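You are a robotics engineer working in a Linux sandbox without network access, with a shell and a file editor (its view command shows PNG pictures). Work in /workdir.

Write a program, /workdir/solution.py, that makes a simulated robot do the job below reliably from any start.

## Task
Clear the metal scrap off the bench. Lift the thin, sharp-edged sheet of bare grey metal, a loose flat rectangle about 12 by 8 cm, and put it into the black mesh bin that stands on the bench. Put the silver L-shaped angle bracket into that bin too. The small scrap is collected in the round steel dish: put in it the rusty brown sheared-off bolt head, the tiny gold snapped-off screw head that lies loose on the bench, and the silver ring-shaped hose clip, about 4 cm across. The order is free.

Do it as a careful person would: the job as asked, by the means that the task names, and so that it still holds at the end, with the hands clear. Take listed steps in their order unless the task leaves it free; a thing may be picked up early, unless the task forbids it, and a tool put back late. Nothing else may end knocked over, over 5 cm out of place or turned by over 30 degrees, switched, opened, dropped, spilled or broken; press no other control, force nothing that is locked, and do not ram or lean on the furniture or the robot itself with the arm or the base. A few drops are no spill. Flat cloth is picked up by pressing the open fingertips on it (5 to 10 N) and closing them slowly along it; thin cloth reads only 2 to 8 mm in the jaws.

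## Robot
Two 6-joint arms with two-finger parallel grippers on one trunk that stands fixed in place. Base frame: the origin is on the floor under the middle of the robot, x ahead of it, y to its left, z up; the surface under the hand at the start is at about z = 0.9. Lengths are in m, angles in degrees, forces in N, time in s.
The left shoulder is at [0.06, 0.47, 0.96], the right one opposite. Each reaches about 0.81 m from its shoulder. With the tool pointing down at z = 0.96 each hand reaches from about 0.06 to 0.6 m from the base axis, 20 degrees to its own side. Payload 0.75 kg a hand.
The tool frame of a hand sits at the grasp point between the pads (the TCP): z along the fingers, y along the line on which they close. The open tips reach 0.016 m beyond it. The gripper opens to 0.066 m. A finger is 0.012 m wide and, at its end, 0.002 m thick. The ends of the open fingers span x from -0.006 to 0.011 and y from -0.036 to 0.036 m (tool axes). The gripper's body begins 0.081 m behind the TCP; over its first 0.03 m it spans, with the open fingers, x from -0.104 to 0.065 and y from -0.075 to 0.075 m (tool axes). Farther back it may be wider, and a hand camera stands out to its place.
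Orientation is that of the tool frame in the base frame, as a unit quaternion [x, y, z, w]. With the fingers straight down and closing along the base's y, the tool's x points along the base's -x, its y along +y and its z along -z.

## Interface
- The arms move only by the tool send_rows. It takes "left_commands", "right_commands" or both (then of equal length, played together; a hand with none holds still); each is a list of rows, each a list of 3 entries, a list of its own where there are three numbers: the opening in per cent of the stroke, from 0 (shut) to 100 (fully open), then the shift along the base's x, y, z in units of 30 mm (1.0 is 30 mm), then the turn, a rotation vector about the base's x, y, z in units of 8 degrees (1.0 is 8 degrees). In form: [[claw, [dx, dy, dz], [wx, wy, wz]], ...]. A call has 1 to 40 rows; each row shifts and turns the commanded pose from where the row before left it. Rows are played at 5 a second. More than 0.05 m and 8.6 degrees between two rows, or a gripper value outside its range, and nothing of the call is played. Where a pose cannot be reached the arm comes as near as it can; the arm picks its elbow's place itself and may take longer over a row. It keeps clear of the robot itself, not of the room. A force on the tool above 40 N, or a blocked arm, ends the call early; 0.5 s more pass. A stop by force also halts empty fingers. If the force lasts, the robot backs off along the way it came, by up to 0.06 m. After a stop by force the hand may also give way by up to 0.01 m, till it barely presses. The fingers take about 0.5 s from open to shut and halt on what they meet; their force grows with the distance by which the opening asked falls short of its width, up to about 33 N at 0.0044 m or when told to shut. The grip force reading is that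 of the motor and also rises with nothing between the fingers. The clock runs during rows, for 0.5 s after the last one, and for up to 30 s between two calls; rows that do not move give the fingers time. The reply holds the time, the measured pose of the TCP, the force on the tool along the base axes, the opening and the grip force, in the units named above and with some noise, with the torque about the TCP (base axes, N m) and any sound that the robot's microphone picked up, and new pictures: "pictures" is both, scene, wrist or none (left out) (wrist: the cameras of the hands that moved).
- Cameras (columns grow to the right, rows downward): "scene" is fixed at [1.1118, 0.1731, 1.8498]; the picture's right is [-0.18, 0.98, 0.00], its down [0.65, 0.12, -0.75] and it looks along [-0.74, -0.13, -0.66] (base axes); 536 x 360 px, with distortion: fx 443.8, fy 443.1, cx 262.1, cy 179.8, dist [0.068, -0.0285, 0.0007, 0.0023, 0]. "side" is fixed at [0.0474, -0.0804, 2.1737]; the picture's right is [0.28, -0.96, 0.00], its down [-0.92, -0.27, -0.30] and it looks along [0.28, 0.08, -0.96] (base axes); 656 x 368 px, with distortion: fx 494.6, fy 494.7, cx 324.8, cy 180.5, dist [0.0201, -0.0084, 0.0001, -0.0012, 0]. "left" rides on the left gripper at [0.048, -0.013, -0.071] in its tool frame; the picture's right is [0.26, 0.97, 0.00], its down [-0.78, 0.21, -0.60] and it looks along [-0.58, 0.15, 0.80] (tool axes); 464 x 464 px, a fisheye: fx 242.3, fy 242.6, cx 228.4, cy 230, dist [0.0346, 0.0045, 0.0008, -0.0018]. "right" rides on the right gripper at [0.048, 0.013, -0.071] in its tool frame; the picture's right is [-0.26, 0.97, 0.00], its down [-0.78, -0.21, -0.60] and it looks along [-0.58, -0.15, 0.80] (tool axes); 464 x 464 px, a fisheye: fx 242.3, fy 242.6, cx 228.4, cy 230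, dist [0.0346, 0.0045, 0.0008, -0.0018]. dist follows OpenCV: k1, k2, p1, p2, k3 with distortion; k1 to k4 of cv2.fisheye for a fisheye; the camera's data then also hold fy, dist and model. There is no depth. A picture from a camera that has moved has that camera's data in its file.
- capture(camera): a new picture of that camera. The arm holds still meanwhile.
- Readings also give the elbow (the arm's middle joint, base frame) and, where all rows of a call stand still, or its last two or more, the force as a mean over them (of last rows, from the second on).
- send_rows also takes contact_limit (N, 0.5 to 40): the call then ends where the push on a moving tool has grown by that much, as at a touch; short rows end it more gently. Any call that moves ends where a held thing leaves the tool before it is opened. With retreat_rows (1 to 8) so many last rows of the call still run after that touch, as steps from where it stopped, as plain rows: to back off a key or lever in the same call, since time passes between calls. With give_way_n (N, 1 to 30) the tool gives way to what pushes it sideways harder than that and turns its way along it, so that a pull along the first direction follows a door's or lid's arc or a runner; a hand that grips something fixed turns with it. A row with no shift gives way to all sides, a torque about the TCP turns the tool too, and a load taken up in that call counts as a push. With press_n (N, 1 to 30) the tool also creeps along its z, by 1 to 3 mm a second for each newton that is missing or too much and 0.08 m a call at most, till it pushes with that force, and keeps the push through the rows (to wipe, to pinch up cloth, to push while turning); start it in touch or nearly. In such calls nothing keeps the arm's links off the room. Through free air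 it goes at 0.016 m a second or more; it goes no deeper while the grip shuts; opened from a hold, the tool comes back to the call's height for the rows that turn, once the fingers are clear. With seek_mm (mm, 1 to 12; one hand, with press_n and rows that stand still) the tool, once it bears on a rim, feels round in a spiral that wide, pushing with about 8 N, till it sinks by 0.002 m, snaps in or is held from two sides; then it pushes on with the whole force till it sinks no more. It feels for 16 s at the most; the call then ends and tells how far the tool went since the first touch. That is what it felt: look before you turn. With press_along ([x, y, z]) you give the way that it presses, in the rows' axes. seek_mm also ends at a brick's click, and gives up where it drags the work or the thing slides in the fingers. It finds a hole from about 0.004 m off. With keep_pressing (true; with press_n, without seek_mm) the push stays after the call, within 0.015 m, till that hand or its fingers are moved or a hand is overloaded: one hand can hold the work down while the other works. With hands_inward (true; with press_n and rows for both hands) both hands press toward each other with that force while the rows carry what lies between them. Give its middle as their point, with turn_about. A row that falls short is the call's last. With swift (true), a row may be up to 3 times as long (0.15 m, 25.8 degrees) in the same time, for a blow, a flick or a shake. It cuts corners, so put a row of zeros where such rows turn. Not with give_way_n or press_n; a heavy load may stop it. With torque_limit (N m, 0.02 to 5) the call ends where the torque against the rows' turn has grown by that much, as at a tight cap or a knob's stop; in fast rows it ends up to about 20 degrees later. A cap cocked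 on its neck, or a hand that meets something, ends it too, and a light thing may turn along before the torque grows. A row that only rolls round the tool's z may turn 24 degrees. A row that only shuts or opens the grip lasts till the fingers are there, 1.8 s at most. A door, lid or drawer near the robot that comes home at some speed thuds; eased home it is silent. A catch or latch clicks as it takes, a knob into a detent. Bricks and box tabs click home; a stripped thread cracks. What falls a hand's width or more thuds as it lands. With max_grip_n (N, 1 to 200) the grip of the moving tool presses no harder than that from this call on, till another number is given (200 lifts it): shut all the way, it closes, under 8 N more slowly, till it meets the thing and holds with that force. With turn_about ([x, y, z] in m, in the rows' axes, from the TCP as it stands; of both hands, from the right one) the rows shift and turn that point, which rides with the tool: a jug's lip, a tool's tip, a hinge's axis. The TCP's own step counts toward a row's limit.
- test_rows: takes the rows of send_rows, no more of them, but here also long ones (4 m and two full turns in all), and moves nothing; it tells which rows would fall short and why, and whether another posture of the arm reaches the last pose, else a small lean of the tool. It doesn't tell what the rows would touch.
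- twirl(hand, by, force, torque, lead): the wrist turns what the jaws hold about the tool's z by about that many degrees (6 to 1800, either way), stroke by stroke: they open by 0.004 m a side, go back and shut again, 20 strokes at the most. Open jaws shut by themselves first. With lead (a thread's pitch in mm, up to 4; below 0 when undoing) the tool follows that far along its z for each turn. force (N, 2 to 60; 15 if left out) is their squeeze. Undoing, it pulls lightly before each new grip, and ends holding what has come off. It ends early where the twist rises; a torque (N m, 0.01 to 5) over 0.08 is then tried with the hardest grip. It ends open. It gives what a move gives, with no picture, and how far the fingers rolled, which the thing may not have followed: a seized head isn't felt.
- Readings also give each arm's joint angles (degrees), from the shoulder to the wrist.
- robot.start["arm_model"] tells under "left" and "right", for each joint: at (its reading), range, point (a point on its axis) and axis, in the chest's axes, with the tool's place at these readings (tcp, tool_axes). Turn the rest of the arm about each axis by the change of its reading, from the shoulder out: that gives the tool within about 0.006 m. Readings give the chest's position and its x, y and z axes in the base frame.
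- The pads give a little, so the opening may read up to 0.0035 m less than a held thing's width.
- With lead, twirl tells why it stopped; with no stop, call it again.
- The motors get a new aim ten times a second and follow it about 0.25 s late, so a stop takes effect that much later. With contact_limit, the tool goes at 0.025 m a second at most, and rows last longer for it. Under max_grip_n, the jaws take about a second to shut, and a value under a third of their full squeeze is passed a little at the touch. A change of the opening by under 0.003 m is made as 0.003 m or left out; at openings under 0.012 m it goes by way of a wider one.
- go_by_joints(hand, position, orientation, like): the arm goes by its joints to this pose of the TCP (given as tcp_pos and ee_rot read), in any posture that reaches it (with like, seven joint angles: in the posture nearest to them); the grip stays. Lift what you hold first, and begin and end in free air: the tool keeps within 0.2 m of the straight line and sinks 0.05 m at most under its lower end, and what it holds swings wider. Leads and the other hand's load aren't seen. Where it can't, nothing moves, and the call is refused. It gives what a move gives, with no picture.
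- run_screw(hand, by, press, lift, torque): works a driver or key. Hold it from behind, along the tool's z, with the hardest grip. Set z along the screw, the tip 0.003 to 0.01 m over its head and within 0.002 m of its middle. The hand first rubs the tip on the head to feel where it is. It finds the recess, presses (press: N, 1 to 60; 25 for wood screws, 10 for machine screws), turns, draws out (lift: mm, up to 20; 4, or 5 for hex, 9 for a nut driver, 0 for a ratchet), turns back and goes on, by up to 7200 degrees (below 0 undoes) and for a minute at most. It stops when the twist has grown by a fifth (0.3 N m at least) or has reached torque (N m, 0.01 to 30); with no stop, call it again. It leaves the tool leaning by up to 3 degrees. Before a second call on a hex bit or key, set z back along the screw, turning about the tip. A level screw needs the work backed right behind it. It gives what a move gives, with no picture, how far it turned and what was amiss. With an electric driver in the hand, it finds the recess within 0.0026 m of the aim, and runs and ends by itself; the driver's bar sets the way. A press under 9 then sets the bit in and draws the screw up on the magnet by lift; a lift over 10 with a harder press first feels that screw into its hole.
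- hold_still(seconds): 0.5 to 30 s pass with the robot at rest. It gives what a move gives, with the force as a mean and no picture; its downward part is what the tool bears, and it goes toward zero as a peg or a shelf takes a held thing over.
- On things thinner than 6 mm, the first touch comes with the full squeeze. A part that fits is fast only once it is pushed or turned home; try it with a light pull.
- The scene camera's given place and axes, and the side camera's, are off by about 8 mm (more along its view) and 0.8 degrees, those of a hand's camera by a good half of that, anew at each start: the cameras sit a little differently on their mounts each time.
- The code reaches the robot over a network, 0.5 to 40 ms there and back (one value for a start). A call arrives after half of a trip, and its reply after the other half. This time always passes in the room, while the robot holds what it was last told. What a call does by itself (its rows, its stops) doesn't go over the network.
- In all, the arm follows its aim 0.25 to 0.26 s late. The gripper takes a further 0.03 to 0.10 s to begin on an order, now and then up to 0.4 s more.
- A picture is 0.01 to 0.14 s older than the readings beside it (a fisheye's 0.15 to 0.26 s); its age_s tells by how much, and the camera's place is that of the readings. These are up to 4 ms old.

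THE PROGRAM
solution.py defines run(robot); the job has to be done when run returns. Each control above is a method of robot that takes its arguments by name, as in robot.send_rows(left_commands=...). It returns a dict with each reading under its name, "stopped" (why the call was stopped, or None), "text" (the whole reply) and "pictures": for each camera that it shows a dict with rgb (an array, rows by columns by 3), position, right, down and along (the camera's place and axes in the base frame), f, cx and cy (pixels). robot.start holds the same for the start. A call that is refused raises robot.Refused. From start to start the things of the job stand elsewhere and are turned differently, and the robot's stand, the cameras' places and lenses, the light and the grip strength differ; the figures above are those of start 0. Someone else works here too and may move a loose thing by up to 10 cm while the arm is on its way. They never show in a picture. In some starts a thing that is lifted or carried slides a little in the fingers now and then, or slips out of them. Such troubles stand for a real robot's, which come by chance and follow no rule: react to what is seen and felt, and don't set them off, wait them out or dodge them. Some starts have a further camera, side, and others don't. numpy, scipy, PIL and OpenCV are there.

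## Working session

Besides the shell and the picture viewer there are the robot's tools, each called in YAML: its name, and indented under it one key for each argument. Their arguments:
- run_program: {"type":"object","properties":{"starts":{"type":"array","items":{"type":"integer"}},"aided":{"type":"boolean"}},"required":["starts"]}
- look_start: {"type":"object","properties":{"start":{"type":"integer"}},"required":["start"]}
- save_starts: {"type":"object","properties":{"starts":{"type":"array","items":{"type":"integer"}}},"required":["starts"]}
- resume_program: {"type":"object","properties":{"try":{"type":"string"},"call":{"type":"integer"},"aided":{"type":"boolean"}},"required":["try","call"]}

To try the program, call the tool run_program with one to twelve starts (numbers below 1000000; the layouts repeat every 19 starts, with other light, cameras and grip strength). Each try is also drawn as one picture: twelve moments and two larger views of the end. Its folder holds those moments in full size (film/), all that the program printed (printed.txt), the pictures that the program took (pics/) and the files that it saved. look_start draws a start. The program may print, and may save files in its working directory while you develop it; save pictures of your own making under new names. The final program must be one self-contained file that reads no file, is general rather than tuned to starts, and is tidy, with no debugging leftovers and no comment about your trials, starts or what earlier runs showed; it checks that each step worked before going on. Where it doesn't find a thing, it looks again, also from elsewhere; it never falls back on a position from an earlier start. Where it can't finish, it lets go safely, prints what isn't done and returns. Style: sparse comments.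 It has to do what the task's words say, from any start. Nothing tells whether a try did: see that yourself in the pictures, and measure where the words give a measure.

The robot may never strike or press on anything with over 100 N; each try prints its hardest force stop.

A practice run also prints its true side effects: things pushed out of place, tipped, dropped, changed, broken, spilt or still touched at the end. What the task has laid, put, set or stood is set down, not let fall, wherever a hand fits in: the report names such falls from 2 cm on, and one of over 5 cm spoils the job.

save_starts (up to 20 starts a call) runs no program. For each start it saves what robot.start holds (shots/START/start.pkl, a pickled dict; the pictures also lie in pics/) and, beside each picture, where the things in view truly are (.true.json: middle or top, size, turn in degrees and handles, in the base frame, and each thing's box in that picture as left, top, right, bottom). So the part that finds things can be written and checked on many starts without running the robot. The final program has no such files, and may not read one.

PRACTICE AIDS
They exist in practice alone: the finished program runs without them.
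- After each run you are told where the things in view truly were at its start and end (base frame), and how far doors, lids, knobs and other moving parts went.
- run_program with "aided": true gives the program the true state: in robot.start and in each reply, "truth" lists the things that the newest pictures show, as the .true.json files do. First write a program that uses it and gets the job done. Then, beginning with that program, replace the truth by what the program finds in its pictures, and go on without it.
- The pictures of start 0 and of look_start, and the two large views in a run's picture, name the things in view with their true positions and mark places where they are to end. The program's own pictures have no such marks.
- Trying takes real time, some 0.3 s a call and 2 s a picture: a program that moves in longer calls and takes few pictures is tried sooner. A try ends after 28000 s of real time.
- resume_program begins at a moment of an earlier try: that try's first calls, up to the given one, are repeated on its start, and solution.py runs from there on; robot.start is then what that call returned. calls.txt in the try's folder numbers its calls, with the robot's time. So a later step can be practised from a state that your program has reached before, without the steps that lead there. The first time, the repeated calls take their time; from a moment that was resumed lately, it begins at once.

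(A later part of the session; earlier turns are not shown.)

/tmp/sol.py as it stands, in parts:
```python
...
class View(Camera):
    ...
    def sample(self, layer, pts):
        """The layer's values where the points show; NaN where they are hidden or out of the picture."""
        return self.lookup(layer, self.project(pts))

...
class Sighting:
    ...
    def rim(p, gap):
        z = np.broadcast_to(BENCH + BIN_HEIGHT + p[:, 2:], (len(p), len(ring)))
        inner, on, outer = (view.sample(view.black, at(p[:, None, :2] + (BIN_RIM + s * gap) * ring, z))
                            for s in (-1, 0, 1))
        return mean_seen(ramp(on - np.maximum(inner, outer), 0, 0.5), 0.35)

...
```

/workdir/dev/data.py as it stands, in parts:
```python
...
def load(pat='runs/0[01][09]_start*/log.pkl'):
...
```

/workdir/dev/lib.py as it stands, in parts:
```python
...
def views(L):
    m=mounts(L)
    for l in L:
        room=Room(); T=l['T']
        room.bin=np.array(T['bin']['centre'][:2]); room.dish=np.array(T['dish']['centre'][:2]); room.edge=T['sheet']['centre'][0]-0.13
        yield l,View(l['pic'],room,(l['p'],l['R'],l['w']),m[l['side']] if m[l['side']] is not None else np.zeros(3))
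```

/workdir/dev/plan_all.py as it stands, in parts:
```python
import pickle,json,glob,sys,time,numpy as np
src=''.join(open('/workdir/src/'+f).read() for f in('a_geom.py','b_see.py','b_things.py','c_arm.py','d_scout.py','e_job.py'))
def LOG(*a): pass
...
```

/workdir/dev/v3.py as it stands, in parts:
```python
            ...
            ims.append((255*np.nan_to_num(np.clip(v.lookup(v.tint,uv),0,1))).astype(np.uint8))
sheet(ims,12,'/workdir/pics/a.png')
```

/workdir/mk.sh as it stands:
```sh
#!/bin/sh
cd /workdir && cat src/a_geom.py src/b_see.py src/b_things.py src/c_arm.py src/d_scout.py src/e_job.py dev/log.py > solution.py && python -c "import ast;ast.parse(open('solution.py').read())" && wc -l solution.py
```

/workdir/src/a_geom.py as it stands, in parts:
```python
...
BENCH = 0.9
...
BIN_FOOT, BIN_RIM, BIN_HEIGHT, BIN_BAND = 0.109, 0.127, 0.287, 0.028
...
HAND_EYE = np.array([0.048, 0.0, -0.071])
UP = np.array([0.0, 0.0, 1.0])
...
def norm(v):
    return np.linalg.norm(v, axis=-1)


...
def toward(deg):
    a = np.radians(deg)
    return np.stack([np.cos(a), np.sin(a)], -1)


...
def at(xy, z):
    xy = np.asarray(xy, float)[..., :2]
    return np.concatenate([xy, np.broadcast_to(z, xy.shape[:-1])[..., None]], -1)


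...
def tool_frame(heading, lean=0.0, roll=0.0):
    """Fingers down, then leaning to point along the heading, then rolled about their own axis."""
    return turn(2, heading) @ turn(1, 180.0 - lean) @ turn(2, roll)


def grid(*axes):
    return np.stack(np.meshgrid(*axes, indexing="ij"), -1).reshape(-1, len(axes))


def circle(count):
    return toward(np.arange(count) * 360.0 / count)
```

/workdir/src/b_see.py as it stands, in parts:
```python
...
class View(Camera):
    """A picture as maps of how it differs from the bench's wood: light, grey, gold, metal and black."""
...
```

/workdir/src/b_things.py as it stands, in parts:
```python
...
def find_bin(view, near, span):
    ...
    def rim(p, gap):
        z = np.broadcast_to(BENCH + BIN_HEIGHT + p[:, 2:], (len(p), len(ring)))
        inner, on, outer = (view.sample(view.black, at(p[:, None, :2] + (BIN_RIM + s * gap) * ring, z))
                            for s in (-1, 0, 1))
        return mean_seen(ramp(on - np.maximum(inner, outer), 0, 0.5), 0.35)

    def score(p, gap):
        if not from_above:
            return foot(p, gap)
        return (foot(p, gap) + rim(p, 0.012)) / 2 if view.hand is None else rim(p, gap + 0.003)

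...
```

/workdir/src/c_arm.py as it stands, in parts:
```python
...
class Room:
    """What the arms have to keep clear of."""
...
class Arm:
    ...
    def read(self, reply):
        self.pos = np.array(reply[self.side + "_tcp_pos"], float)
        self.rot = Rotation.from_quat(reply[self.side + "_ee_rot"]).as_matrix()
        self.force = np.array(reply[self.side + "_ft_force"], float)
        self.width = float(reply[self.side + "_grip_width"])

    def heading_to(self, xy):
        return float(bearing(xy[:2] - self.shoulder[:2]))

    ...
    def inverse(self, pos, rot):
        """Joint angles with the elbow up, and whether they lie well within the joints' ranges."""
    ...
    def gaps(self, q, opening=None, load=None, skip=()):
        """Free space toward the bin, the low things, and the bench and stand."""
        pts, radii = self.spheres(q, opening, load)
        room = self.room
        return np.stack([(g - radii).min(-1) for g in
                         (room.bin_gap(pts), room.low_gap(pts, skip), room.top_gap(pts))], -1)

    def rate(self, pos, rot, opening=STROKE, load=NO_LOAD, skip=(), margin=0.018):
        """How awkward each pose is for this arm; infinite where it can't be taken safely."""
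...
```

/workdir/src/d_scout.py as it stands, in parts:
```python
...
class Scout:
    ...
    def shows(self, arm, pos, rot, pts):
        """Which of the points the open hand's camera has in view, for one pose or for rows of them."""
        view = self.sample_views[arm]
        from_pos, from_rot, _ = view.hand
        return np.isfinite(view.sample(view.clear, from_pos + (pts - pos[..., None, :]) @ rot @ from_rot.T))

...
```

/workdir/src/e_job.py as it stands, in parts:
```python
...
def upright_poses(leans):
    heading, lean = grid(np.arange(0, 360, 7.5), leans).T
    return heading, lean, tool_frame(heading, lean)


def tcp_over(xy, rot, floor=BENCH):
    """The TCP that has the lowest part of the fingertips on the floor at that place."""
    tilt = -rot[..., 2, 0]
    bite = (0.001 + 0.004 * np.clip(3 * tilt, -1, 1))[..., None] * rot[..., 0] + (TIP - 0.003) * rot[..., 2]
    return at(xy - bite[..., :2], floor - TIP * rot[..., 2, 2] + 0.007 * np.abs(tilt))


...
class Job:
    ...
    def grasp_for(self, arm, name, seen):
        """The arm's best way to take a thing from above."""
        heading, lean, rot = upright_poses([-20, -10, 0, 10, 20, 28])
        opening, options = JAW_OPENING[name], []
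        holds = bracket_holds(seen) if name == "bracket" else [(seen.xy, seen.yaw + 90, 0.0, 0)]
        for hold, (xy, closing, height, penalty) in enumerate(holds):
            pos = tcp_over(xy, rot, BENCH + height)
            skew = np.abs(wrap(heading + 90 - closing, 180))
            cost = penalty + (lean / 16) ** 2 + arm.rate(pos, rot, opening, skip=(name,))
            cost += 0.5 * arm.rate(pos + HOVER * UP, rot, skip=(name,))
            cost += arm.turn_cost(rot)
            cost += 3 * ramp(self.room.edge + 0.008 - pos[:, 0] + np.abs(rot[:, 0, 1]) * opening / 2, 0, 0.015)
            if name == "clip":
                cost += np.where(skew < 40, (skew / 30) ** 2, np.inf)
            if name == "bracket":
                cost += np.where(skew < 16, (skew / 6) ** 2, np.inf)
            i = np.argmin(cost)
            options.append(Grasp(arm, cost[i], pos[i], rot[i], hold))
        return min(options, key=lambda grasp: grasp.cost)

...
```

```bash
cd /workdir && cat > dev/dbg1.py <<'EOF'
import sys; sys.argv=['x','0']
exec(open('/workdir/dev/plan_all.py').read())
room.bin=np.array([0.58,-0.15]); room.dish=np.array([0.531,0.233]); room.edge=0.3; room.lumps={}
xy=np.array([0.415,-0.118])
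for arm in job.arms:
  for rolls in ([0],[-90,-45,45,90,180]):
    h,l,ro=grid(np.arange(0,360,7.5),[-28,-20,-10,0,10,20,28,35],rolls).T
    rot=tool_frame(h,l,ro); pos=tcp_over(xy,rot)
    g=[]
    for dz in(0,0.075):
        q,ok=arm.inverse(pos+dz*UP,rot); g.append(np.where(ok,arm.gaps(q,0.066)[:,0],-1))
    g=np.min(g,0)
    for i in np.argsort(-g)[:5]: print(arm.side,h[i],l[i],ro[i],g[i].round(3),arm.inverse(pos[i],rot[i])[0].round())
arm=job.arms[1]; centre=np.array([0.53,-0.1]); room.bin=centre; top=BENCH+BIN_HEIGHT
lean, roll, short, z = grid(np.arange(20, 81, 15), [-150, -120, -90, 0, 90, 120, 150],np.arange(0, 0.25, 0.03), top + np.arange(0.08, 0.25, 0.04)).T
heading = arm.heading_to(centre)
pos, rot = at(centre - short[:, None] * toward(heading), z), tool_frame(heading, lean, roll)
sh=job.scout.shows(arm,pos,rot,at(centre + (BIN_RIM + 0.02) * circle(24), top)).mean(-1); c=arm.rate(pos,rot,margin=0.06)
tot=c+15*(1-sh)+10*short
for i in np.argsort(tot)[:15]: print(lean[i],roll[i],short[i],z[i].round(2),sh[i].round(2),c[i].round(2),tot[i].round(2),(pos[i]+rot[i]@HAND_EYE-at(centre,top)))
EOF
python dev/dbg1.py 2>&1 | tail -40
```

```text
<string>:475: RuntimeWarning: invalid value encountered in divide
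<string>:455: RuntimeWarning: invalid value encountered in divide
0 5.8 [r [ 0.4  -0.22  1.31] l50 q[36. -8. 64. -0. 75.  0.] n2] [r [ 0.28 -0.38  1.03] l0 q[ 22. -23. 118.  -0.  84.  37.] n2] clip l1.5 bolt l0.3 screw l2.4 bracket r2.3 pinch r -0.18 z1.23 l60 7.1
left 0.0 -28.0 0.0 -1.0 [-52.  69.  11. -24. 116. -60.]
left 0.0 -20.0 0.0 -1.0 [-54.  67.  11. -17. 112. -59.]
left 0.0 -10.0 0.0 -1.0 [-56.  66.  11.  -9. 108. -59.]
left 0.0 0.0 0.0 -1.0 [-59.  66.  11.   0. 103. -59.]
left 0.0 10.0 0.0 -1.0 [-61.  66.  11.   9.  98. -60.]
left 300.0 35.0 90.0 0.017 [-59.  49.  47.  -1.  49.  92.]
left 307.5 35.0 90.0 0.016 [-60.  50.  46.   6.  49.  80.]
left 300.0 35.0 -90.0 0.015 [-59.  49.  47.  -1.  49. -88.]
left 307.5 35.0 -90.0 0.015 [ -60.   50.   46.    6.   49. -100.]
left 352.5 28.0 45.0 -1.0 [-66.  67.  11.  24.  87. -12.]
right 172.5 -28.0 0.0 0.021 [  55.   23.   90.  -30.   57. -103.]
right 165.0 -28.0 0.0 0.021 [ 55.  25.  87. -30.  61. -96.]
right 180.0 -28.0 0.0 0.021 [  54.   21.   93.  -29.   52. -111.]
right 157.5 -28.0 0.0 0.021 [ 56.  27.  83. -30.  66. -90.]
right 187.5 -28.0 0.0 0.021 [  53.   19.   96.  -27.   47. -119.]
right 352.5 35.0 180.0 0.034 [ 57.  22.  94. -40.  54. -94.]
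right 345.0 35.0 180.0 0.034 [ 58.  25.  90. -39.  60. -88.]
right 0.0 35.0 180.0 0.033 [  56.   20.   98.  -40.   48. -100.]
right 337.5 35.0 180.0 0.033 [ 58.  27.  86. -38.  66. -83.]
right 7.5 35.0 180.0 0.033 [  55.   18.  101.  -39.   42. -108.]
50.0 0.0 0.15 1.31 1.0 0.0 1.5 [-0.18 -0.15  0.13]
65.0 0.0 0.15 1.27 1.0 0.02 1.52 [-0.18 -0.15  0.07]
50.0 0.0 0.18 1.31 1.0 0.0 1.8 [-0.21 -0.16  0.13]
80.0 0.0 0.18 1.27 1.0 0.0 1.8 [-0.2  -0.16  0.05]
65.0 0.0 0.18 1.27 1.0 0.0 1.8 [-0.21 -0.16  0.07]
50.0 0.0 0.18 1.35 1.0 0.0 1.8 [-0.21 -0.16  0.17]
50.0 0.0 0.21 1.31 1.0 0.0 2.1 [-0.23 -0.18  0.13]
80.0 0.0 0.21 1.27 1.0 0.0 2.1 [-0.23 -0.18  0.05]
50.0 0.0 0.21 1.35 1.0 0.0 2.1 [-0.23 -0.18  0.17]
65.0 0.0 0.21 1.27 1.0 0.0 2.1 [-0.23 -0.18  0.07]
65.0 0.0 0.21 1.31 1.0 0.0 2.1 [-0.23 -0.18  0.11]
50.0 0.0 0.15 1.27 0.96 0.06 2.19 [-0.18 -0.15  0.09]
50.0 0.0 0.24 1.35 1.0 0.0 2.4 [-0.26 -0.2   0.17]
65.0 0.0 0.24 1.31 1.0 0.0 2.4 [-0.26 -0.2   0.11]
80.0 0.0 0.24 1.27 1.0 0.0 2.4 [-0.25 -0.2   0.05]
```

```bash
cd /workdir && cat > dev/sub.py <<'EOF'
import os
os.chdir('/workdir')
def sub(f, old, new, count=1):
    f='src/'+[n for n in os.listdir('src') if n[0:len(f)]==f][0] if '/' not in f else f
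    s=open(f).read()
    assert s.count(old)>=1, (f, old)
    open(f,'w').write(s.replace(old,new,count))
def between(f, a, b, new):
    f='src/'+[n for n in os.listdir('src') if n[0:len(f)]==f][0] if '/' not in f else f
    s=open(f).read(); i=s.index(a); j=s.index(b,i) if b else len(s)
    open(f,'w').write(s[:i]+new+s[j:])
EOF
python - <<'EOF'
import sys; sys.path.insert(0,'/workdir/dev')
from sub import *
sub('b_t','''        z = np.broadcast_to(BENCH + BIN_HEIGHT + p[:, 2:], (len(p), len(ring)))
        inner, on, outer = (view.sample(view.black, at(p[:, None, :2] + (BIN_RIM + s * gap) * ring, z))
                            for s in (-1, 0, 1))
''','''        pts = p[:, None] + at(BIN_RIM * ring, BENCH + BIN_HEIGHT)
        across = np.cross(at(ring[:, ::-1] * [-1, 1], 0.0), pts - view.pos)
        across *= gap / norm(across)[..., None]
        inner, on, outer = (view.sample(view.black, pts + s * across) for s in (-1, 0, 1))
''')
sub('b_t','rim(p, 0.012)) / 2 if','rim(p, 0.01)) / 2 if')
sub('e','upright_poses([-20, -10, 0, 10, 20, 28])','upright_poses([-40, -30, -20, -10, 0, 10, 20, 28, 36, 44])')
EOF
python dev/plan_all.py 8 9 10 13 14 15 16 17 18 2>&1 | tail -9 | sed 's/\[. \[[^]]*\][^]]*\][^]]*\]//g'; cat dev/t9.py | head -30; python dev/t9.py 2>&1 | tail -12
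```

```text
8 3.9   clip l2.0 bolt l0.2 screw l7.2 bracket r0.2 pinch r -0.18 z1.23 l60 4.7
9 3.4   clip l0.6 bolt l0.2 screw l8.2 bracket r1.2 pinch r -0.18 z1.23 l60 4.2
10 4.2   clip l0.6 bolt l0.1 screw l10.0 bracket r1.0 pinch l -0.06 z1.23 l60 4.7
13 3.1   clip l1.4 bolt l0.2 screw l13.3 bracket r4.4 pinch r -0.18 z1.25 l60 4.1
14 3.8   clip l0.7 bolt l0.1 screw l4.3 bracket r1.1 pinch r -0.18 z1.23 l60 5.0
15 5.3   clip l1.8 bolt l0.9 screw l2.6 bracket r0.0 pinch r -0.18 z1.23 l60 6.8
16 3.9   clip l2.8 bolt l0.1 screw l2.0 bracket r0.3 pinch r -0.18 z1.23 l60 5.1
17 2.3   clip l2.3 bolt l0.9 screw l6.9 bracket r0.7 RELAY pinch l -0.06 z1.26 l70 2.9
18 3.8   clip l1.1 bolt l0.5 screw l1.9 bracket r1.0 RELAY pinch l -0.06 z1.25 l60 4.3
from data import *
import time,warnings
exec(''.join(open('/workdir/src/'+f).read() for f in('a_geom.py','b_see.py','b_things.py','c_arm.py')))
np.set_printoptions(suppress=True,linewidth=200,precision=3)
for s in range(19):
    d=pickle.load(open(f'/workdir/shots/{s}/start.pkl','rb'))
    T={}
    for f in glob.glob(f'/workdir/shots/{s}/pics/*.true.json'):
        for t in json.load(open(f))['things']: T[t['name']]=t
    T={k:np.array(T[n]['centre'][:2]) for k,n in NAMES.items()}
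    class Rb: start=d
    room=Room(); arms=[Arm(Rb,x,room) for x in('left','right')]
    balls=[b for a in arms for b in zip(*a.spheres(a.inverse(a.pos,a.rot)[0]))]
    o=''
    for cam in('scene','side'):
        t0=time.time(); room.bin=None
        v=View(d['pictures'][cam],room,balls=balls)
        e=find_edge(v,0,0.5)
        o+=' | %s edge %+.0f q%.2f'%(cam,(e[0]-T['sheet'][0]+0.13)*1000,e[2])
        for k,f in(('bin',find_bin),('dish',find_dish),('sheet',find_sheet)):
            r=f(v,np.array([0.2,0]),0.6) if 1 else None
            o+=' %s '%k+('--' if r is None else '%.0f q%.2f'%(norm(r.xy-T[k])*1000,r.quality))
            if k=='bin' and r: room.bin=r.xy
        o+=' %.1fs'%(time.time()-t0)
    print(s,o)
Traceback (most recent call last):
  File "/workdir/dev/t9.py", line 22, in <module>
    o+=' %s '%k+('--' if r is None else '%.0f q%.2f'%(norm(r.xy-T[k])*1000,r.quality))
                                                           ^^^^
AttributeError: 'list' object has no attribute 'xy'
```

```bash
cd /workdir && sed -i 's/            r=f(v,np.array(\[0.2,0\]),0.6) if 1 else None/            r=f(v,np.array([0.3,0]),0.6); r=(r[0] if r else None) if isinstance(r,list) else r/' dev/t9.py && python dev/t9.py 2>&1 | tail -19; ./mk.sh
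```

```text
0  | scene edge -6 q0.96 bin 19 q0.74 dish 13 q0.95 sheet 15 q0.85 0.7s | side edge +1 q1.00 bin 14 q0.79 dish 13 q0.86 sheet 12 q1.00 0.4s
1  | scene edge -8 q0.95 bin 8 q0.92 dish 8 q0.76 sheet 7 q1.00 0.4s | side edge +16 q0.99 bin 23 q0.81 dish 15 q0.91 sheet 22 q1.00 0.3s
2  | scene edge +9 q1.00 bin 17 q0.90 dish 11 q0.93 sheet 15 q1.00 0.4s | side edge -2 q0.98 bin 4 q0.76 dish 5 q0.91 sheet 7 q1.00 0.4s
3  | scene edge -12 q0.91 bin 10 q0.92 dish 6 q0.95 sheet 14 q0.99 0.3s | side edge -2 q0.97 bin 4 q0.97 dish 1 q0.82 sheet 3 q1.00 0.6s
4  | scene edge +12 q1.00 bin 27 q0.92 dish -- sheet 24 q1.00 0.7s | side edge -11 q0.97 bin 4 q0.87 dish 5 q0.87 sheet 10 q0.92 0.5s
5  | scene edge -2 q1.00 bin 8 q0.99 dish 3 q0.88 sheet 4 q1.00 0.3s | side edge +5 q0.99 bin 8 q0.92 dish 10 q0.94 sheet 5 q1.00 0.3s
6  | scene edge +13 q1.00 bin 23 q0.85 dish 16 q0.87 sheet 21 q0.92 0.4s | side edge -3 q0.99 bin 7 q0.82 dish 8 q0.86 sheet 5 q0.85 0.5s
7  | scene edge -9 q0.90 bin 21 q0.90 dish 13 q0.78 sheet 21 q1.00 0.6s | side edge +1 q0.97 bin 6 q0.76 dish 5 q0.86 sheet 3 q0.93 0.5s
8  | scene edge -2 q0.94 bin 18 q0.94 dish 5 q0.86 sheet 6 q0.91 0.6s | side edge -1 q1.00 bin 6 q0.80 dish 1 q0.88 sheet 7 q1.00 0.6s
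9  | scene edge +24 q1.00 bin 30 q0.81 dish 39 q0.75 sheet 22 q1.00 0.6s | side edge -4 q0.99 bin 3 q0.77 dish 4 q0.90 sheet 1 q1.00 0.4s
10  | scene edge -15 q1.00 bin 7 q0.93 dish 4 q0.83 sheet 17 q1.00 0.5s | side edge +1 q0.98 bin 1 q0.82 dish 3 q0.90 sheet 2 q1.00 0.4s
11  | scene edge +1 q0.91 bin 36 q0.75 dish 18 q0.90 sheet 23 q1.00 0.4s | side edge -2 q0.97 bin 2 q0.74 dish 5 q0.85 sheet 1 q1.00 0.4s
12  | scene edge +27 q0.97 bin 10 q0.73 dish 22 q0.94 sheet 28 q0.91 0.5s | side edge -8 q1.00 bin 17 q0.74 dish 14 q0.90 sheet 16 q1.00 0.3s
13  | scene edge -3 q1.00 bin 6 q0.83 dish 12 q0.73 sheet 11 q0.98 0.3s | side edge -1 q1.00 bin 6 q0.77 dish 6 q0.91 sheet 8 q1.00 0.3s
14  | scene edge +2 q0.94 bin 8 q0.92 dish 16 q0.91 sheet 26 q1.00 0.4s | side edge -7 q1.00 bin 3 q0.80 dish 5 q0.94 sheet 7 q1.00 0.4s
15  | scene edge +2 q0.95 bin 8 q0.91 dish 21 q0.92 sheet 25 q1.00 0.7s | side edge +1 q1.00 bin 9 q0.77 dish 6 q0.89 sheet 9 q1.00 0.6s
16  | scene edge -16 q1.00 bin 11 q0.78 dish 14 q0.76 sheet -- 0.4s | side edge -14 q1.00 bin 7 q0.78 dish 13 q0.90 sheet 15 q1.00 0.5s
17  | scene edge +5 q0.90 bin 12 q0.94 dish 24 q0.94 sheet 29 q0.95 0.6s | side edge -11 q0.99 bin 14 q0.81 dish 14 q0.97 sheet 14 q1.00 0.6s
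18  | scene edge +15 q1.00 bin 28 q0.83 dish 19 q0.79 sheet 17 q1.00 0.5s | side edge +1 q0.98 bin 16 q0.75 dish 12 q0.77 sheet 14 q1.00 0.7s
1595 solution.py
```

run_program:
  starts: [0,3,13]

```text
start 0: the program ran to its end; ended at 305 s after 266 calls; force stops 0; side effects: none; picture: runs/016_start0/film.png
truly, at the start (base frame, m): box cover plate middle [0.38, -0.42, 0.901], turned -90.0 degrees; waste paper basket middle [0.517, -0.136, 1.045], turned 179.0 degrees; angle bracket middle [0.465, -0.41, 0.925], turned -13.0 degrees; sheared bolt head middle [0.343, 0.09, 0.905], turned -147.0 degrees; steel parts dish middle [0.484, 0.115, 0.921], turned 11.0 degrees; snapped screw head middle [0.26, -0.064, 0.904], turned 51.0 degrees; hose clip middle [0.283, 0.036, 0.906], turned 137.0 degrees
truly, at the end (base frame, m): box cover plate middle [0.303, -0.176, 0.901], turned -90.0 degrees; waste paper basket middle [0.517, -0.136, 1.045], turned 179.0 degrees; angle bracket middle [0.546, -0.192, 0.929], turned 116.0 degrees; sheared bolt head middle [0.456, 0.133, 0.919], turned -144.0 degrees; steel parts dish middle [0.484, 0.114, 0.921], turned 12.0 degrees; snapped screw head middle [0.464, 0.08, 0.919], turned 69.0 degrees; hose clip middle [0.513, 0.113, 0.92], turned 81.0 degrees
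truly, parts that move: purple case lid turns from 0 (shut) to 191 (open) degrees: 190.6 at the start, 190.6 to 190.6 on the way, 190.6 at the end; clear bit cover turns from 0 (shut) to 200 (open) degrees: 200 at the start, 200 to 200 on the way, 200 at the end
Setback: no hand can slide the sheet.
Setback: no hand can slide the sheet.
Setback: no hand can slide the sheet.
Setback: no hand can slide the sheet.
Setback: no hand can slide the sheet.
Setback: no hand can slide the sheet.
Setback: no hand can slide the sheet.
Setback: no hand can slide the sheet.
Not done: sheet

start 3: the program ran to its end; ended at 894 s after 707 calls; force stops 1, the hardest at 40 N; side effects: none; picture: runs/016_start3/film.png
truly, at the start (base frame, m): box cover plate middle [0.38, -0.12, 0.901], turned -90.0 degrees; waste paper basket middle [0.508, 0.127, 1.045], turned -174.0 degrees; angle bracket middle [0.461, -0.289, 0.925], turned 157.0 degrees; sheared bolt head middle [0.363, 0.452, 0.905], turned -68.0 degrees; steel parts dish middle [0.502, 0.377, 0.921], turned -70.0 degrees; snapped screw head middle [0.29, 0.095, 0.904], turned -149.0 degrees; hose clip middle [0.272, 0.211, 0.906], turned -147.0 degrees; ten millimetre washer middle [0.57, -0.615, 0.901], turned -65.0 degrees; ten millimetre nut middle [0.6, -0.565, 0.904], turned -90.0 degrees
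truly, at the end (base frame, m): box cover plate middle [0.268, -0.057, 0.901], turned -91.0 degrees; waste paper basket middle [0.508, 0.127, 1.045], turned -174.0 degrees; angle bracket middle [0.476, 0.141, 0.929], turned -157.0 degrees; sheared bolt head middle [0.474, 0.405, 0.919], turned -73.0 degrees; steel parts dish middle [0.497, 0.379, 0.921], turned -70.0 degrees; hose clip middle [0.513, 0.376, 0.92], turned -37.0 degrees; ten millimetre washer middle [0.57, -0.615, 0.901], turned -65.0 degrees; ten millimetre nut middle [0.6, -0.565, 0.904], turned -90.0 degrees
truly, parts that move: gauge spindle turns from 0 (shut) to 122 (open) degrees: 0 at the start, 0 to 0 on the way, 0 at the end; red peak hand turns from 0 (shut) to 124 (open) degrees: 0 at the start, 0 to 0 on the way, 0 at the end; purple case lid turns from 0 (shut) to 191 (open) degrees: 190.6 at the start, 190.6 to 190.6 on the way, 190.6 at the end; clear bit cover turns from 0 (shut) to 200 (open) degrees: 200 at the start, 200 to 200 on the way, 200 at the end
Setback: the left arm did not get there (stopped in row 1 (left hand): the force on the tool passed its limit at 40 N (the readings are from after the stop); the commanded pose is now the measured one).
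Setback: the bolt is no longer under the hand.
Setback: the bolt is not where it was seen.
Setback: the jaws missed the sheet.
Setback: the jaws missed the sheet.
Setback: the jaws missed the sheet.
Setback: the jaws missed the sheet.
Setback: the jaws missed the sheet.
Setback: the jaws missed the sheet.
Setback: the jaws missed the sheet.
Setback: the jaws missed the sheet.
Not done: sheet

start 13: the program ran to its end; ended at 638 s after 517 calls; force stops 0; side effects: none; picture: runs/016_start13/film.png
truly, at the start (base frame, m): box cover plate middle [0.43, -0.37, 0.901], turned -90.0 degrees; waste paper basket middle [0.58, -0.15, 1.045], turned -90.0 degrees; angle bracket middle [0.509, -0.335, 0.925], turned 19.0 degrees; sheared bolt head middle [0.316, 0.213, 0.905], turned 163.0 degrees; steel parts dish middle [0.531, 0.233, 0.921], turned 26.0 degrees; snapped screw head middle [0.415, -0.118, 0.904], turned 166.0 degrees; hose clip middle [0.438, 0.09, 0.906], turned 171.0 degrees
truly, at the end (base frame, m): box cover plate middle [0.584, -0.129, 0.905], turned -120.0 degrees; waste paper basket middle [0.581, -0.149, 1.045], turned -90.0 degrees; angle bracket middle [0.499, -0.109, 0.921], turned 113.0 degrees; steel parts dish middle [0.53, 0.232, 0.921], turned 27.0 degrees; snapped screw head middle [0.415, -0.118, 0.904], turned 166.0 degrees; hose clip middle [0.545, 0.235, 0.92], turned -150.0 degrees
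truly, parts that move: purple case lid turns from 0 (shut) to 191 (open) degrees: 190.6 at the start, 190.6 to 190.6 on the way, 190.6 at the end; clear bit cover turns from 0 (shut) to 200 (open) degrees: 200 at the start, 200 to 200 on the way, 200 at the end
Setback: the jaws missed the screw.
Setback: the jaws missed the screw.
Setback: the jaws missed the screw.
Setback: the jaws missed the screw.
Setback: the jaws missed the screw.
Setback: the jaws missed the screw.
Setback: the jaws missed the screw.
Setback: the jaws missed the screw.
Not done: screw
```

```bash
cd /workdir && for s in 0 3 13; do echo "== $s"; grep -v " feel \| steady \|check bin" runs/016_start$s/log.txt | cut -c1-210 | head -62; done
```

```text
== 0
3 measure bin right [ 0.39  -0.236  1.307] 50.0 [ 0.512 -0.149] [ 0.514, -0.14 ], 0.65
8 search left [0.34 0.1  1.07] {'clip': [0.27 , 0.032], 0.84, 'bolt': [0.337, 0.085], 0.83, 'screw': [ 0.242, -0.065], 0.75, 'bracket': [ 0.461, -0.418], 0.76, 'sheet': [ 0.378, -0.425], 1.0}
8 hover clip left 1.7 [0.271 0.032 0.916] 0.0 23.0 0
18 aim clip [0.2734 0.0289 0.9617] [0.2757, 0.0291], 0.74, 45
21 aim clip [0.277  0.0303 0.94  ] [0.2764, 0.0304], 0.76, 45
32 aim clip [0.2772 0.0311 0.9165] [0.2765, 0.0306], 0.69, 45
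32 miss [-0.1 -0.1  0. ]
33 grip clip 0.0391
38 dish [0.494 0.098 0.984] [0.486, 0.113], 0.91
41 dish [0.501 0.113 0.98 ] [0.486, 0.115], 0.85
57 in dish clip [ 0.022, -0.004], 0.58
57 hover bolt left 0.4 [0.338 0.085 0.916] 0.0 -8.0 0
67 aim bolt [0.3391 0.0865 0.9507] [0.3398, 0.0875], 0.85, 0
70 aim bolt [0.3389 0.0885 0.9327] [0.34  , 0.0883], 0.78, 0
82 aim bolt [0.341  0.0884 0.9167] [0.3394, 0.0893], 0.68, 0
82 miss [ 0.7  0.7 -0. ]
83 grip bolt 0.0132
88 dish [0.46  0.136 0.98 ] [0.479, 0.111], 0.91
91 dish [0.456 0.133 0.978] [0.479, 0.112], 0.92
108 in dish bolt [-0.025,  0.017], 0.65
108 hover screw left 3.8 [ 0.243 -0.065  0.917] 10.0 -53.0 0
114 hover screw left 2.6 [ 0.257 -0.067  0.917] 20.0 -8.0 0
124 aim screw [ 0.256  -0.062   0.9411] [ 0.2551, -0.0637], 0.87, 0
127 aim screw [ 0.2554 -0.0632  0.9251] [ 0.2551, -0.0637], 0.94, 0
137 aim screw [ 0.2551 -0.0637  0.916 ] [ 0.2562, -0.0632], 1.0, 0
137 miss [-1.2  0.6  0.4]
138 grip screw 0.0084
143 dish [0.452 0.094 0.984] [0.483, 0.106], 0.8
146 dish [0.457 0.09  0.981] [0.485, 0.106], 0.81
161 in dish screw [-0.022, -0.029], 0.65
161 hover bracket right 2.3 [ 0.438 -0.41   0.933] 10.0 75.0 0
172 aim bracket [ 0.437  -0.4082  0.9811] [ 0.4641, -0.4119], 0.8, -15
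176 grip bracket 0.0015
182 bin [ 0.493 -0.155  1.285] [ 0.53  -0.128  1.187] 50.0 [ 0.514 -0.14 ]
185 release [-0.002 -0.001 -0.001] [0.031 0.254 0.238]
186 SOUND heard thud
191 pinch at right -0.18
196 sheet right [ 0.3763 -0.4259] 0.2461 1.0 0.2467
214 drag [-78.2 245.9] [ 2.2  0.3 20. ] -9.0
215 drag [-69.3 204.7] [12.7 -3.8 20.2] -9.0
216 drag [-50.5 157.5] [-1.6 -9.5 15.5] -9.0
217 drag [-34.2 109.1] [ -9.1 -14.6  12.5] -9.1
218 drag [-19.9  61. ] [ -7.9 -15.1  13. ] -9.2
219 drag [-6.1 15.9] [ -7.1 -17.4  12.9] -9.3
220 drag [-1.8  4.2] [ -7.5 -17.8  12.6] -9.2
221 drag [-0.1  0.9] [ -7.4 -18.3  13. ] -9.4
222 eased [-0.3  1. ] [ 2.3  2.3 18.9]
230 sheet right [ 0.3044 -0.1802] 0.2501 1.0 0.2466
230 PRINT Setback: no hand can slide the sheet.
230 pinch at right -0.18
235 sheet right [ 0.3045 -0.1802] 0.25 1.0 0.2466
235 PRINT Setback: no hand can slide the sheet.
235 pinch at right -0.18
240 sheet right [ 0.3046 -0.1799] 0.2501 1.0 0.2466
240 PRINT Setback: no hand can slide the sheet.
240 pinch at right -0.18
245 sheet right [ 0.3047 -0.1799] 0.2502 1.0 0.2466
245 PRINT Setback: no hand can slide the sheet.
245 pinch at right -0.18
250 sheet right [ 0.3045 -0.1799] 0.2502 1.0 0.2466
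250 PRINT Setback: no hand can slide the sheet.
250 pinch at right -0.18
== 3
3 measure bin left [0.388 0.214 1.267] 65.0 [0.506 0.122] None
7 measure bin left [0.341 0.251 1.267] 65.0 [0.506 0.122] None
11 measure bin left [0.341 0.251 1.347] 50.0 [0.506 0.122] [0.518, 0.142], 0.62
16 search right [ 0.34 -0.1   1.07] {'bolt': [0.359, 0.463], 0.89, 'screw': [0.279, 0.088], 0.77, 'sheet': [ 0.373, -0.126], 1.0}
20 search left [0.34 0.4  1.07] {'clip': [0.273, 0.234], 0.56, 'bolt': [0.368, 0.461], 0.91, 'screw': [0.279, 0.088], 0.77, 'sheet': [ 0.373, -0.126], 1.0}
24 search right [ 0.41 -0.4   1.07] {'clip': [0.273, 0.234], 0.56, 'bolt': [0.368, 0.461], 0.91, 'screw': [0.279, 0.088], 0.77, 'bracket': [ 0.453, -0.28 ], 0.85, 'sheet': [ 0.373, -0.126], 1.0}
28 search left [0.26 0.1  1.07] {'clip': [0.294, 0.214], 0.68, 'bolt': [0.368, 0.461], 0.91, 'screw': [0.304, 0.1  ], 1.0, 'bracket': [ 0.453, -0.28 ], 0.85, 'sheet': [ 0.373, -0.126], 1.0}
28 hover clip left 3.7 [0.295 0.214 0.917] 20.0 -75.0 0
38 aim clip [0.2789 0.2136 0.957 ] [0.2786, 0.2113], 0.68, 125
41 aim clip [0.2792 0.212  0.9441] [0.2779, 0.211 ], 0.66, 125
53 aim clip [0.2779 0.2101 0.9178] [0.2761, 0.2112], 0.53, 140
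53 miss [ 1.6 -0.8 -0.6]
54 grip clip 0.0409
59 dish [0.515 0.383 0.981] [0.503, 0.384], 1.0
78 in dish clip [0.014, 0.001], 0.48
78 hover bolt left 0.3 [0.369 0.462 0.916] 0.0 30.0 0
88 aim bolt [0.364  0.4593 0.9603] [0.3637, 0.4571], 0.78, 0
91 aim bolt [0.3645 0.4588 0.9413] [0.3635, 0.4562], 0.82, 0
103 aim bolt [0.3643 0.4565 0.9168] [0.3635, 0.4544], 0.71, 0
103 miss [ 0.8 -1.5 -0. ]
104 TEXT time_s: 129.1
left_tcp_pos: [0.3658, 0.4574, 0.9216]
left_ee_rot: [-0.26, 0.965, 0.0, 0.014]
left_ft_force: [0.2, 0.7, 7.8]
left_mean force: [-2.87, 0.47, 11.13]
left_wrist_torque: [-0.16, -0.13, 0.04]
left_grip_width: 0.0053
left_grasp_force: 32.9
left_joint angles: [2.7, -4.3, 0.0, 122.7, -0.6, 60.2, 33.1]
left_elbow: [0.097, 0.4681, 1.264]
right_tcp_pos: [0.3019, -0.468, 1.1581]
right_ee_rot: [-0.003, 1.0, 0.002, -0.003]
right_ft_force: [4.2, 0.6, 4.2]
right_mean force: [1.6, -0.33, 0.35]
right_wrist_torque: [0.02, 0.31, 0.05]
right_grip_width: 0.0661
right_grasp_force: 0.1
right_joint angles: [0.3, -19.0, 0.0, 90.6, 0.2, 108.8, 0.0]
right_elbow: [0.019, -0.4701, 1.263]
left joints allow a turn about the tool's z of: [200.0, -140.0]
chest position: [-0.0002, -0.0001, 0.96]
chest axes: [[1.0, 0.0, 0.0002], [0.0, 1.0, 0.0002], [-0.0002, -0.0002, 1.0]]
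stops so far: 1, the hardest at 40 N
stopped in row 1 left hand: the force on the tool passed its limit at 40 N the readings are from after the stop; the commanded pose is now the measured one [0.36508441 0.45686874 0.91255   ] [0.3658 0.4574 0.92
104 PRINT Setback: the left arm did not get there stopped in row 1 left hand: the force on the tool passed its limit at 40 N the readings are from after the stop; the commanded pose is now the measured one.
108 hover bolt left 0.1 [0.364 0.455 0.916] 0.0 30.0 0
118 aim bolt [0.3621 0.4602 0.9633] None
120 aim bolt [0.3618 0.46   0.963 ] None
120 PRINT Setback: the bolt is no longer under the hand.
124 hover bolt left 0.1 [0.362 0.46  0.916] 0.0 30.0 0
135 PRINT Setback: the bolt is not where it was seen.
138 search left [0.34 0.4  1.07] {'bolt': [0.364, 0.549], 0.87}
138 hover bolt left 0.1 [0.365 0.549 0.916] 0.0 -8.0 0
148 aim bolt [0.3538 0.5438 0.9591] [0.3529, 0.5408], 0.82, 0
151 aim bolt [0.3533 0.5409 0.9411] [0.3534, 0.5396], 0.8, 0
163 aim bolt [0.3546 0.54   0.9166] [0.3533, 0.5386], 0.69, 0
163 miss [ 0.1 -1.6 -0. ]
164 grip bolt 0.0133
169 dish [0.477 0.406 0.981] [0.499, 0.386], 0.95
172 dish [0.476 0.406 0.98 ] [0.499, 0.386], 0.94
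189 in dish bolt None
192 in dish bolt None
== 13
3 measure bin right [ 0.455 -0.229  1.267] 65.0 [ 0.583 -0.151] [ 0.581, -0.147], 0.89
8 search left [0.39 0.1  1.07] {'clip': [0.429, 0.08 ], 0.8, 'bolt': [0.308, 0.204], 0.83, 'screw': [ 0.415, -0.132], 0.92, 'sheet': [ 0.433, -0.363], 1.0}
12 search right [ 0.39 -0.4   1.07] {'clip': [0.429, 0.08 ], 0.8, 'bolt': [0.308, 0.204], 0.83, 'screw': [ 0.415, -0.132], 0.92, 'sheet': [ 0.432, -0.364], 1.0}
16 search left [0.39 0.4  1.07] {'clip': [0.429, 0.08 ], 0.8, 'bolt': [0.308, 0.204], 0.83, 'screw': [ 0.415, -0.132], 0.92, 'sheet': [ 0.432, -0.364], 1.0}
20 search right [ 0.32 -0.1   1.07] {'clip': [0.429, 0.08 ], 0.8, 'bolt': [0.308, 0.204], 0.83, 'screw': [ 0.415, -0.132], 0.92, 'sheet': [ 0.432, -0.364], 1.0}
24 search left [0.47 0.5  1.07] {'clip': [0.429, 0.08 ], 0.8, 'bolt': [0.308, 0.204], 0.83, 'screw': [ 0.415, -0.132], 0.92, 'sheet': [ 0.432, -0.364], 1.0}
28 search right [ 0.47 -0.5   1.07] {'clip': [0.429, 0.08 ], 0.8, 'bolt': [0.308, 0.204], 0.83, 'screw': [ 0.415, -0.132], 0.92, 'sheet': [ 0.432, -0.364], 1.0}
32 search left [0.47 0.2  1.07] {'clip': [0.429, 0.08 ], 0.8, 'bolt': [0.308, 0.204], 0.83, 'screw': [ 0.415, -0.132], 0.92, 'sheet': [ 0.432, -0.364], 1.0}
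36 search right [ 0.32 -0.2   1.07] {'clip': [0.429, 0.08 ], 0.8, 'bolt': [0.308, 0.204], 0.83, 'screw': [ 0.415, -0.132], 0.92, 'sheet': [ 0.432, -0.364], 1.0}
40 search left [0.39 0.1  1.07] {'clip': [0.431, 0.08 ], 0.85, 'bolt': [0.308, 0.204], 0.83, 'screw': [ 0.415, -0.132], 0.92, 'sheet': [ 0.432, -0.364], 1.0}
44 search right [ 0.47 -0.5   1.07] {'clip': [0.431, 0.08 ], 0.85, 'bolt': [0.308, 0.204], 0.83, 'screw': [ 0.415, -0.132], 0.92, 'bracket': [ 0.51 , -0.327], 0.84, 'sheet': [ 0.432, -0.364], 1.0}
44 hover clip left 1.6 [0.431 0.079 0.916] 0.0 -105.0 0
55 aim clip [0.4302 0.0817 0.9479] [0.4353, 0.0848], 0.69, 85
58 aim clip [0.4352 0.0843 0.9307] [0.4362, 0.0854], 0.7, 85
69 aim clip [0.4363 0.0844 0.9178] [0.4373, 0.0871], 0.63, 85
69 miss [ 1.9  0.3 -0. ]
70 grip clip 0.0403
75 dish [0.538 0.226 0.967] [0.528, 0.231], 0.95
78 dish [0.543 0.229 0.977] [0.529, 0.231], 0.94
93 in dish clip [ 0.016, -0.003], 0.5
93 hover bolt left 0.6 [0.309 0.204 0.916] 0.0 -15.0 0
103 aim bolt [0.3071 0.2094 0.9574] [0.3102, 0.2112], 0.74, 0
106 aim bolt [0.3113 0.2106 0.9397] [0.3117, 0.2121], 0.67, 0
118 aim bolt [0.3133 0.2117 0.9176] [0.3114, 0.2135], 0.72, 0
118 miss [ 1.3  1.3 -0. ]
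119 grip bolt 0.0117
124 dish [0.502 0.251 0.98 ] [0.526, 0.232], 0.84
141 in dish bolt None
144 in dish bolt None
147 in dish bolt None
150 in dish bolt [-0.023,  0.015], 0.79
150 hover screw left 15.0 [ 0.41  -0.129  0.916] 44.0 -38.0 0
160 aim screw [ 0.4054 -0.1091  0.927 ] [ 0.4101, -0.1095], 1.0, 0
163 aim screw [ 0.405  -0.1081  0.9166] [ 0.4071, -0.1071], 1.0, 0
171 aim screw [ 0.4029 -0.1039  0.9163] [ 0.4063, -0.1057], 1.0, 0
171 miss [ 1.2  0.1 -1.1]
172 grip screw 0.0
172 PRINT Setback: the jaws missed the screw.
176 hover screw left 9.9 [ 0.401 -0.104  0.916] 44.0 -22.0 0
186 aim screw [ 0.4031 -0.1124  0.9451] [ 0.4101, -0.1111], 1.0, 0
189 aim screw [ 0.4027 -0.1075  0.9168] [ 0.4066, -0.1071], 1.0, 0
196 aim screw [ 0.4019 -0.104   0.9162] [ 0.406 , -0.1056], 1.0, 0
196 miss [ 0.8  0.7 -0.7]
197 grip screw 0.0
197 PRINT Setback: the jaws missed the screw.
201 hover screw left 9.9 [ 0.401 -0.104  0.916] 44.0 -22.0 0
211 aim screw [ 0.4035 -0.1121  0.9515] [ 0.4101, -0.1116], 1.0, 0
214 aim screw [ 0.4044 -0.1083  0.9254] [ 0.4088, -0.1084], 1.0, 0
225 aim screw [ 0.4043 -0.1057  0.9162] [ 0.4064, -0.1061], 1.0, 0
225 miss [ 2.5  0.7 -2.4]
228 aim screw [ 0.4039 -0.1045  0.9161] [ 0.4068, -0.1058], 1.0, 0
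228 miss [ 1.6  0.3 -1.6]
229 grip screw 0.0
229 PRINT Setback: the jaws missed the screw.
233 hover screw left 10.0 [ 0.402 -0.104  0.916] 44.0 -22.0 0
243 aim screw [ 0.4021 -0.1091  0.9533] [ 0.4088, -0.112 ], 1.0, 0
246 aim screw [ 0.4035 -0.1126  0.9351] [ 0.4077, -0.1106], 1.0, 0
258 aim screw [ 0.4028 -0.1089  0.9148] [ 0.4067, -0.1083], 1.0, 0
258 miss [ 1.5  2.1 -1.5]
259 grip screw 0.0
259 PRINT Setback: the jaws missed the screw.
263 hover bracket right 5.1 [ 0.488 -0.336  0.933] 20.0 -75.0 0
```

```bash
cd /workdir && grep -v " steady \|check bin" runs/016_start3/log.txt | awk '$1+0>=92 && $1+0<=104' | cut -c1-100 | head -14;  grep -v " feel \| steady \|check bin" runs/016_start3/log.txt | awk '$1+0>=190' | cut -c1-180 | head -64; ls runs/016_start3/pics | head -70 | tr '\n' ' '
```

```text
92 feel 19.2 [   3.9 -935.2    6.9] [-0.3 -0.5  0. ]
93 feel 15.4 [   3.7 -931.4    8.2] [-0.5 -0.1  0. ]
94 feel 12.4 [   3.7 -928.4    7.2] [0.3 0.3 0. ]
95 feel 10.0 [   4.3 -926.     7.8] [0.1 0.4 0. ]
96 feel 6.9 [   4.2 -922.9    7.6] [-0.   0.2  0. ]
97 feel 2.6 [   2.9 -918.6    6.6] [0.9 0.5 0. ]
98 feel 0.8 [   4.  -916.8   12.8] [0.1 0.3 0. ]
99 feel 0.7 [   7.  -916.7   20.9] [-0.1  0.2  0. ]
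100 feel 0.6 [   9.9 -916.6   28.3] [-0.3  0.2  0. ]
103 aim bolt [0.3643 0.4565 0.9168] [0.3635, 0.4544], 0.71, 0
103 miss [ 0.8 -1.5 -0. ]
104 TEXT time_s: 129.1
104 PRINT Setback: the left arm did not get there stopped in row 1 left hand: the force on the tool 
192 in dish bolt None
195 in dish bolt [-0.024,  0.024], 0.76
195 hover screw left 2.8 [0.303 0.099 0.917] 20.0 -135.0 0
205 aim screw [0.296  0.098  0.9463] [0.2949, 0.0972], 1.0, 0
208 aim screw [0.295  0.0979 0.9334] [0.2946, 0.0967], 1.0, 0
221 aim screw [0.2934 0.0956 0.9171] [0.294 , 0.0963], 1.0, 0
221 miss [-0.2 -0.1 -0. ]
222 grip screw 0.0084
228 dish [0.479 0.368 0.985] [0.5  , 0.379], 0.92
231 dish [0.478 0.362 0.982] [0.499, 0.379], 0.82
249 in dish screw [-0.023, -0.015], 1.0
249 hover bracket right 1.0 [ 0.475 -0.289  0.932] 0.0 68.0 0
260 aim bracket [ 0.4782 -0.2959  0.9782] [ 0.4592, -0.2881], 0.88, 154
264 grip bracket 0.0018
266 hand over bracket [0.309 0.001 0.933] 3.5
279 hover bracket left 1.6 [ 0.305 -0.003  0.932] 0.0 -90.0 0
290 aim bracket [0.3137 0.0063 0.9602] [0.2867, 0.0099], 0.78, -180
294 grip bracket 0.0014
300 bin [0.51  0.147 1.266] [0.534 0.13  1.202] 50.0 [0.518 0.142]
303 release [-0.001  0.001 -0.   ] [0.039 0.284 0.272]
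304 SOUND heard thud
309 pinch at left -0.06
315 sheet right [ 0.3668 -0.1261] 0.2414 1.0 0.2492
333 drag [-73.4  66.2] [ 3.2  3.9 17. ] -7.4
334 drag [-44.1  37.7] [ -4.4 -14.9   9.1] -7.3
335 drag [-11.9  10.1] [ -4.7 -16.3   9.3] -7.6
336 drag [-2.6  1.9] [ -2.7 -15.3   9.4] -7.5
337 drag [-0.7  0.1] [ -3.7 -16.2   9.2] -7.7
338 eased [-0.8 -0.1] [ -5.5 -10.4  10.9]
346 sheet right [ 0.3063 -0.0682] 0.2449 1.0 0.2485
363 drag [-46.4   0. ] [ 2.9  9.2 16.3] -4.7
364 drag [-22.8   3.2] [13.  11.6 15. ] -4.8
365 drag [-7.1  0.9] [13.2 11.7 15.8] -4.9
366 drag [-2.3 -0.3] [11.8 11.4 14.5] -5.0
367 drag [-0.1 -0.3] [12.3 12.4 14.7] -4.7
368 eased [-0.2 -0.5] [-4.5 -4.5  9. ]
377 sheet right [ 0.2663 -0.0669] 0.2437 0.64 0.248
394 drag [-7.6  0. ] [ 3.3  5.3 15.9] -5.7
395 drag [-7.5  0.3] [ 8.2 10.  17.2] -5.7
396 drag [-7.4  0.7] [12.7 13.3 15.1] -5.7
397 drag [-3.3  1.2] [13.4 12.1 15.6] -5.7
398 drag [-0.6  0.9] [12.2  7.6 14.4] -6.0
399 eased [-0.6  0.6] [ -6.3 -11.6   6.8]
407 sheet right [ 0.2656 -0.0657] 0.2437 0.63 0.248
431 grip sheet 0.0304
431 PRINT Setback: the jaws missed the sheet.
436 pinch at left -0.06
441 sheet left [ 0.2812 -0.0568] 0.258 0.65 0.248
458 drag [-8.1  0. ] [0.8 0.2 6.9] 0.2
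459 drag [-8.1  0.2] [ 9.9 11.  11.9] 0.3
460 drag [-6.   0.2] [12.6 12.6 12. ] 0.1
461 drag [-1.4  0.1] [11.8 11.9 11.7] 0.2
462 eased [-1.3 -0.1] [ -6.6 -12.6   0.4]
470 sheet right [ 0.2631 -0.0672] 0.2434 0.64 0.248
495 grip sheet 0.0304
495 PRINT Setback: the jaws missed the sheet.
500 pinch at left -0.06
505 sheet left [ 0.2779 -0.0544] 0.2584 0.65 0.248
530 grip sheet 0.0304
530 PRINT Setback: the jaws missed the sheet.
535 pinch at left -0.06
540 sheet left [ 0.2801 -0.0538] 0.2591 0.64 0.248
564 grip sheet 0.0297
564 PRINT Setback: the jaws missed the sheet.
000_left.json 000_left.png 000_right.json 000_right.png 000_scene.json 000_scene.png 000_side.json 000_side.png 004_left.json 004_left.png 005_scene.json 005_scene.png 008_left.json 008_left.png 009_scene.json 009_scene.png 012_left.json 012_left.png 013_scene.json 013_scene.png 018_right.json 018_right.png 023_left.json 023_left.png 028_right.json 028_right.png 034_left.json 034_left.png 038_left.json 038_left.png 040_left.json 040_left.png 041_scene.json 041_scene.png 045_left.json 045_left.png 049_left.json 049_left.png 063_left.json 063_left.png 070_left.json 070_left.png 092_left.json 092_left.png 096_left.json 096_left.png 098_left.json 098_left.png 099_scene.json 099_scene.png 103_left.json 103_left.png 107_left.json 107_left.png 120_left.json 120_left.png 129_left.json 129_left.png 131_left.json 131_left.png 132_scene.json 132_scene.png 136_left.json 136_left.png 138_left.json 138_left.png 146_left.json 146_left.png 148_left.json 148_left.png 
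```

```bash
cd /workdir && cat > dev/rv.py <<'EOF'
import pickle,json,glob,os,sys,numpy as np,cv2
exec(''.join(open('/workdir/src/'+f).read() for f in('a_geom.py','b_see.py','b_things.py','c_arm.py','d_scout.py','e_job.py')))
np.set_printoptions(suppress=True,linewidth=200,precision=3)
def files(run):
    d=glob.glob('/workdir/runs/'+run)[0]
    V=pickle.load(open(d+'/views.pkl','rb')); V.pop(0,None)
    F=sorted(f for f in glob.glob(d+'/pics/*.png') if not os.path.basename(f).startswith('000'))
    F.sort(key=lambda f:int(os.path.basename(f).split('_')[0]))
    return {k:(f,V[k]) for k,f in zip(sorted(V),F)}
def view(item):
    f,v=item
    pic=dict(v['pic'],rgb=cv2.imread(f)[...,::-1].copy()); room=Room(); room.__dict__.update(v['room'])
    w=View(pic,room,v['hand'],v['mount'],v['balls']); w.rgb=pic['rgb']; return w
def sheet(ims,cols,out='/workdir/pics/a.png'):
    h=max(i.shape[0] for i in ims); w=max(i.shape[1] for i in ims)
    M=np.zeros(((len(ims)+cols-1)//cols*h,cols*w,3),np.uint8)
    for k,i in enumerate(ims): M[k//cols*h:k//cols*h+i.shape[0],k%cols*w:k%cols*w+i.shape[1]]=i if i.ndim==3 else i[...,None]
    cv2.imwrite(out,M[...,::-1])
if __name__=='__main__':
    # rv.py cols scale crop run:a,b,c-d ...
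    cols,sc,crop=int(sys.argv[1]),float(sys.argv[2]),int(sys.argv[3]); ims=[]
    for a in sys.argv[4:]:
        run,ks=a.split(':'); F=files(run)
        for r in ks.split(','):
            lo,hi=(list(map(int,r.split('-')))*2)[:2]
            for k in F:
                if lo<=k<=hi:
                    im=cv2.imread(F[k][0])[...,::-1]
                    if crop: im=im[232-crop:232+crop,232-crop:232+crop]
                    im=cv2.resize(im,None,fx=sc,fy=sc,interpolation=cv2.INTER_CUBIC if sc>1 else cv2.INTER_AREA)
                    cv2.putText(im,f'{run[-7:]}:{k}',(3,14),0,0.5,(0,255,0),1); ims.append(im)
    sheet(ims,cols)
EOF
python dev/rv.py 4 0.8 0 016_start3:3,7,11,103,118,189,192,195,420-433
```

```text
(no output)
```

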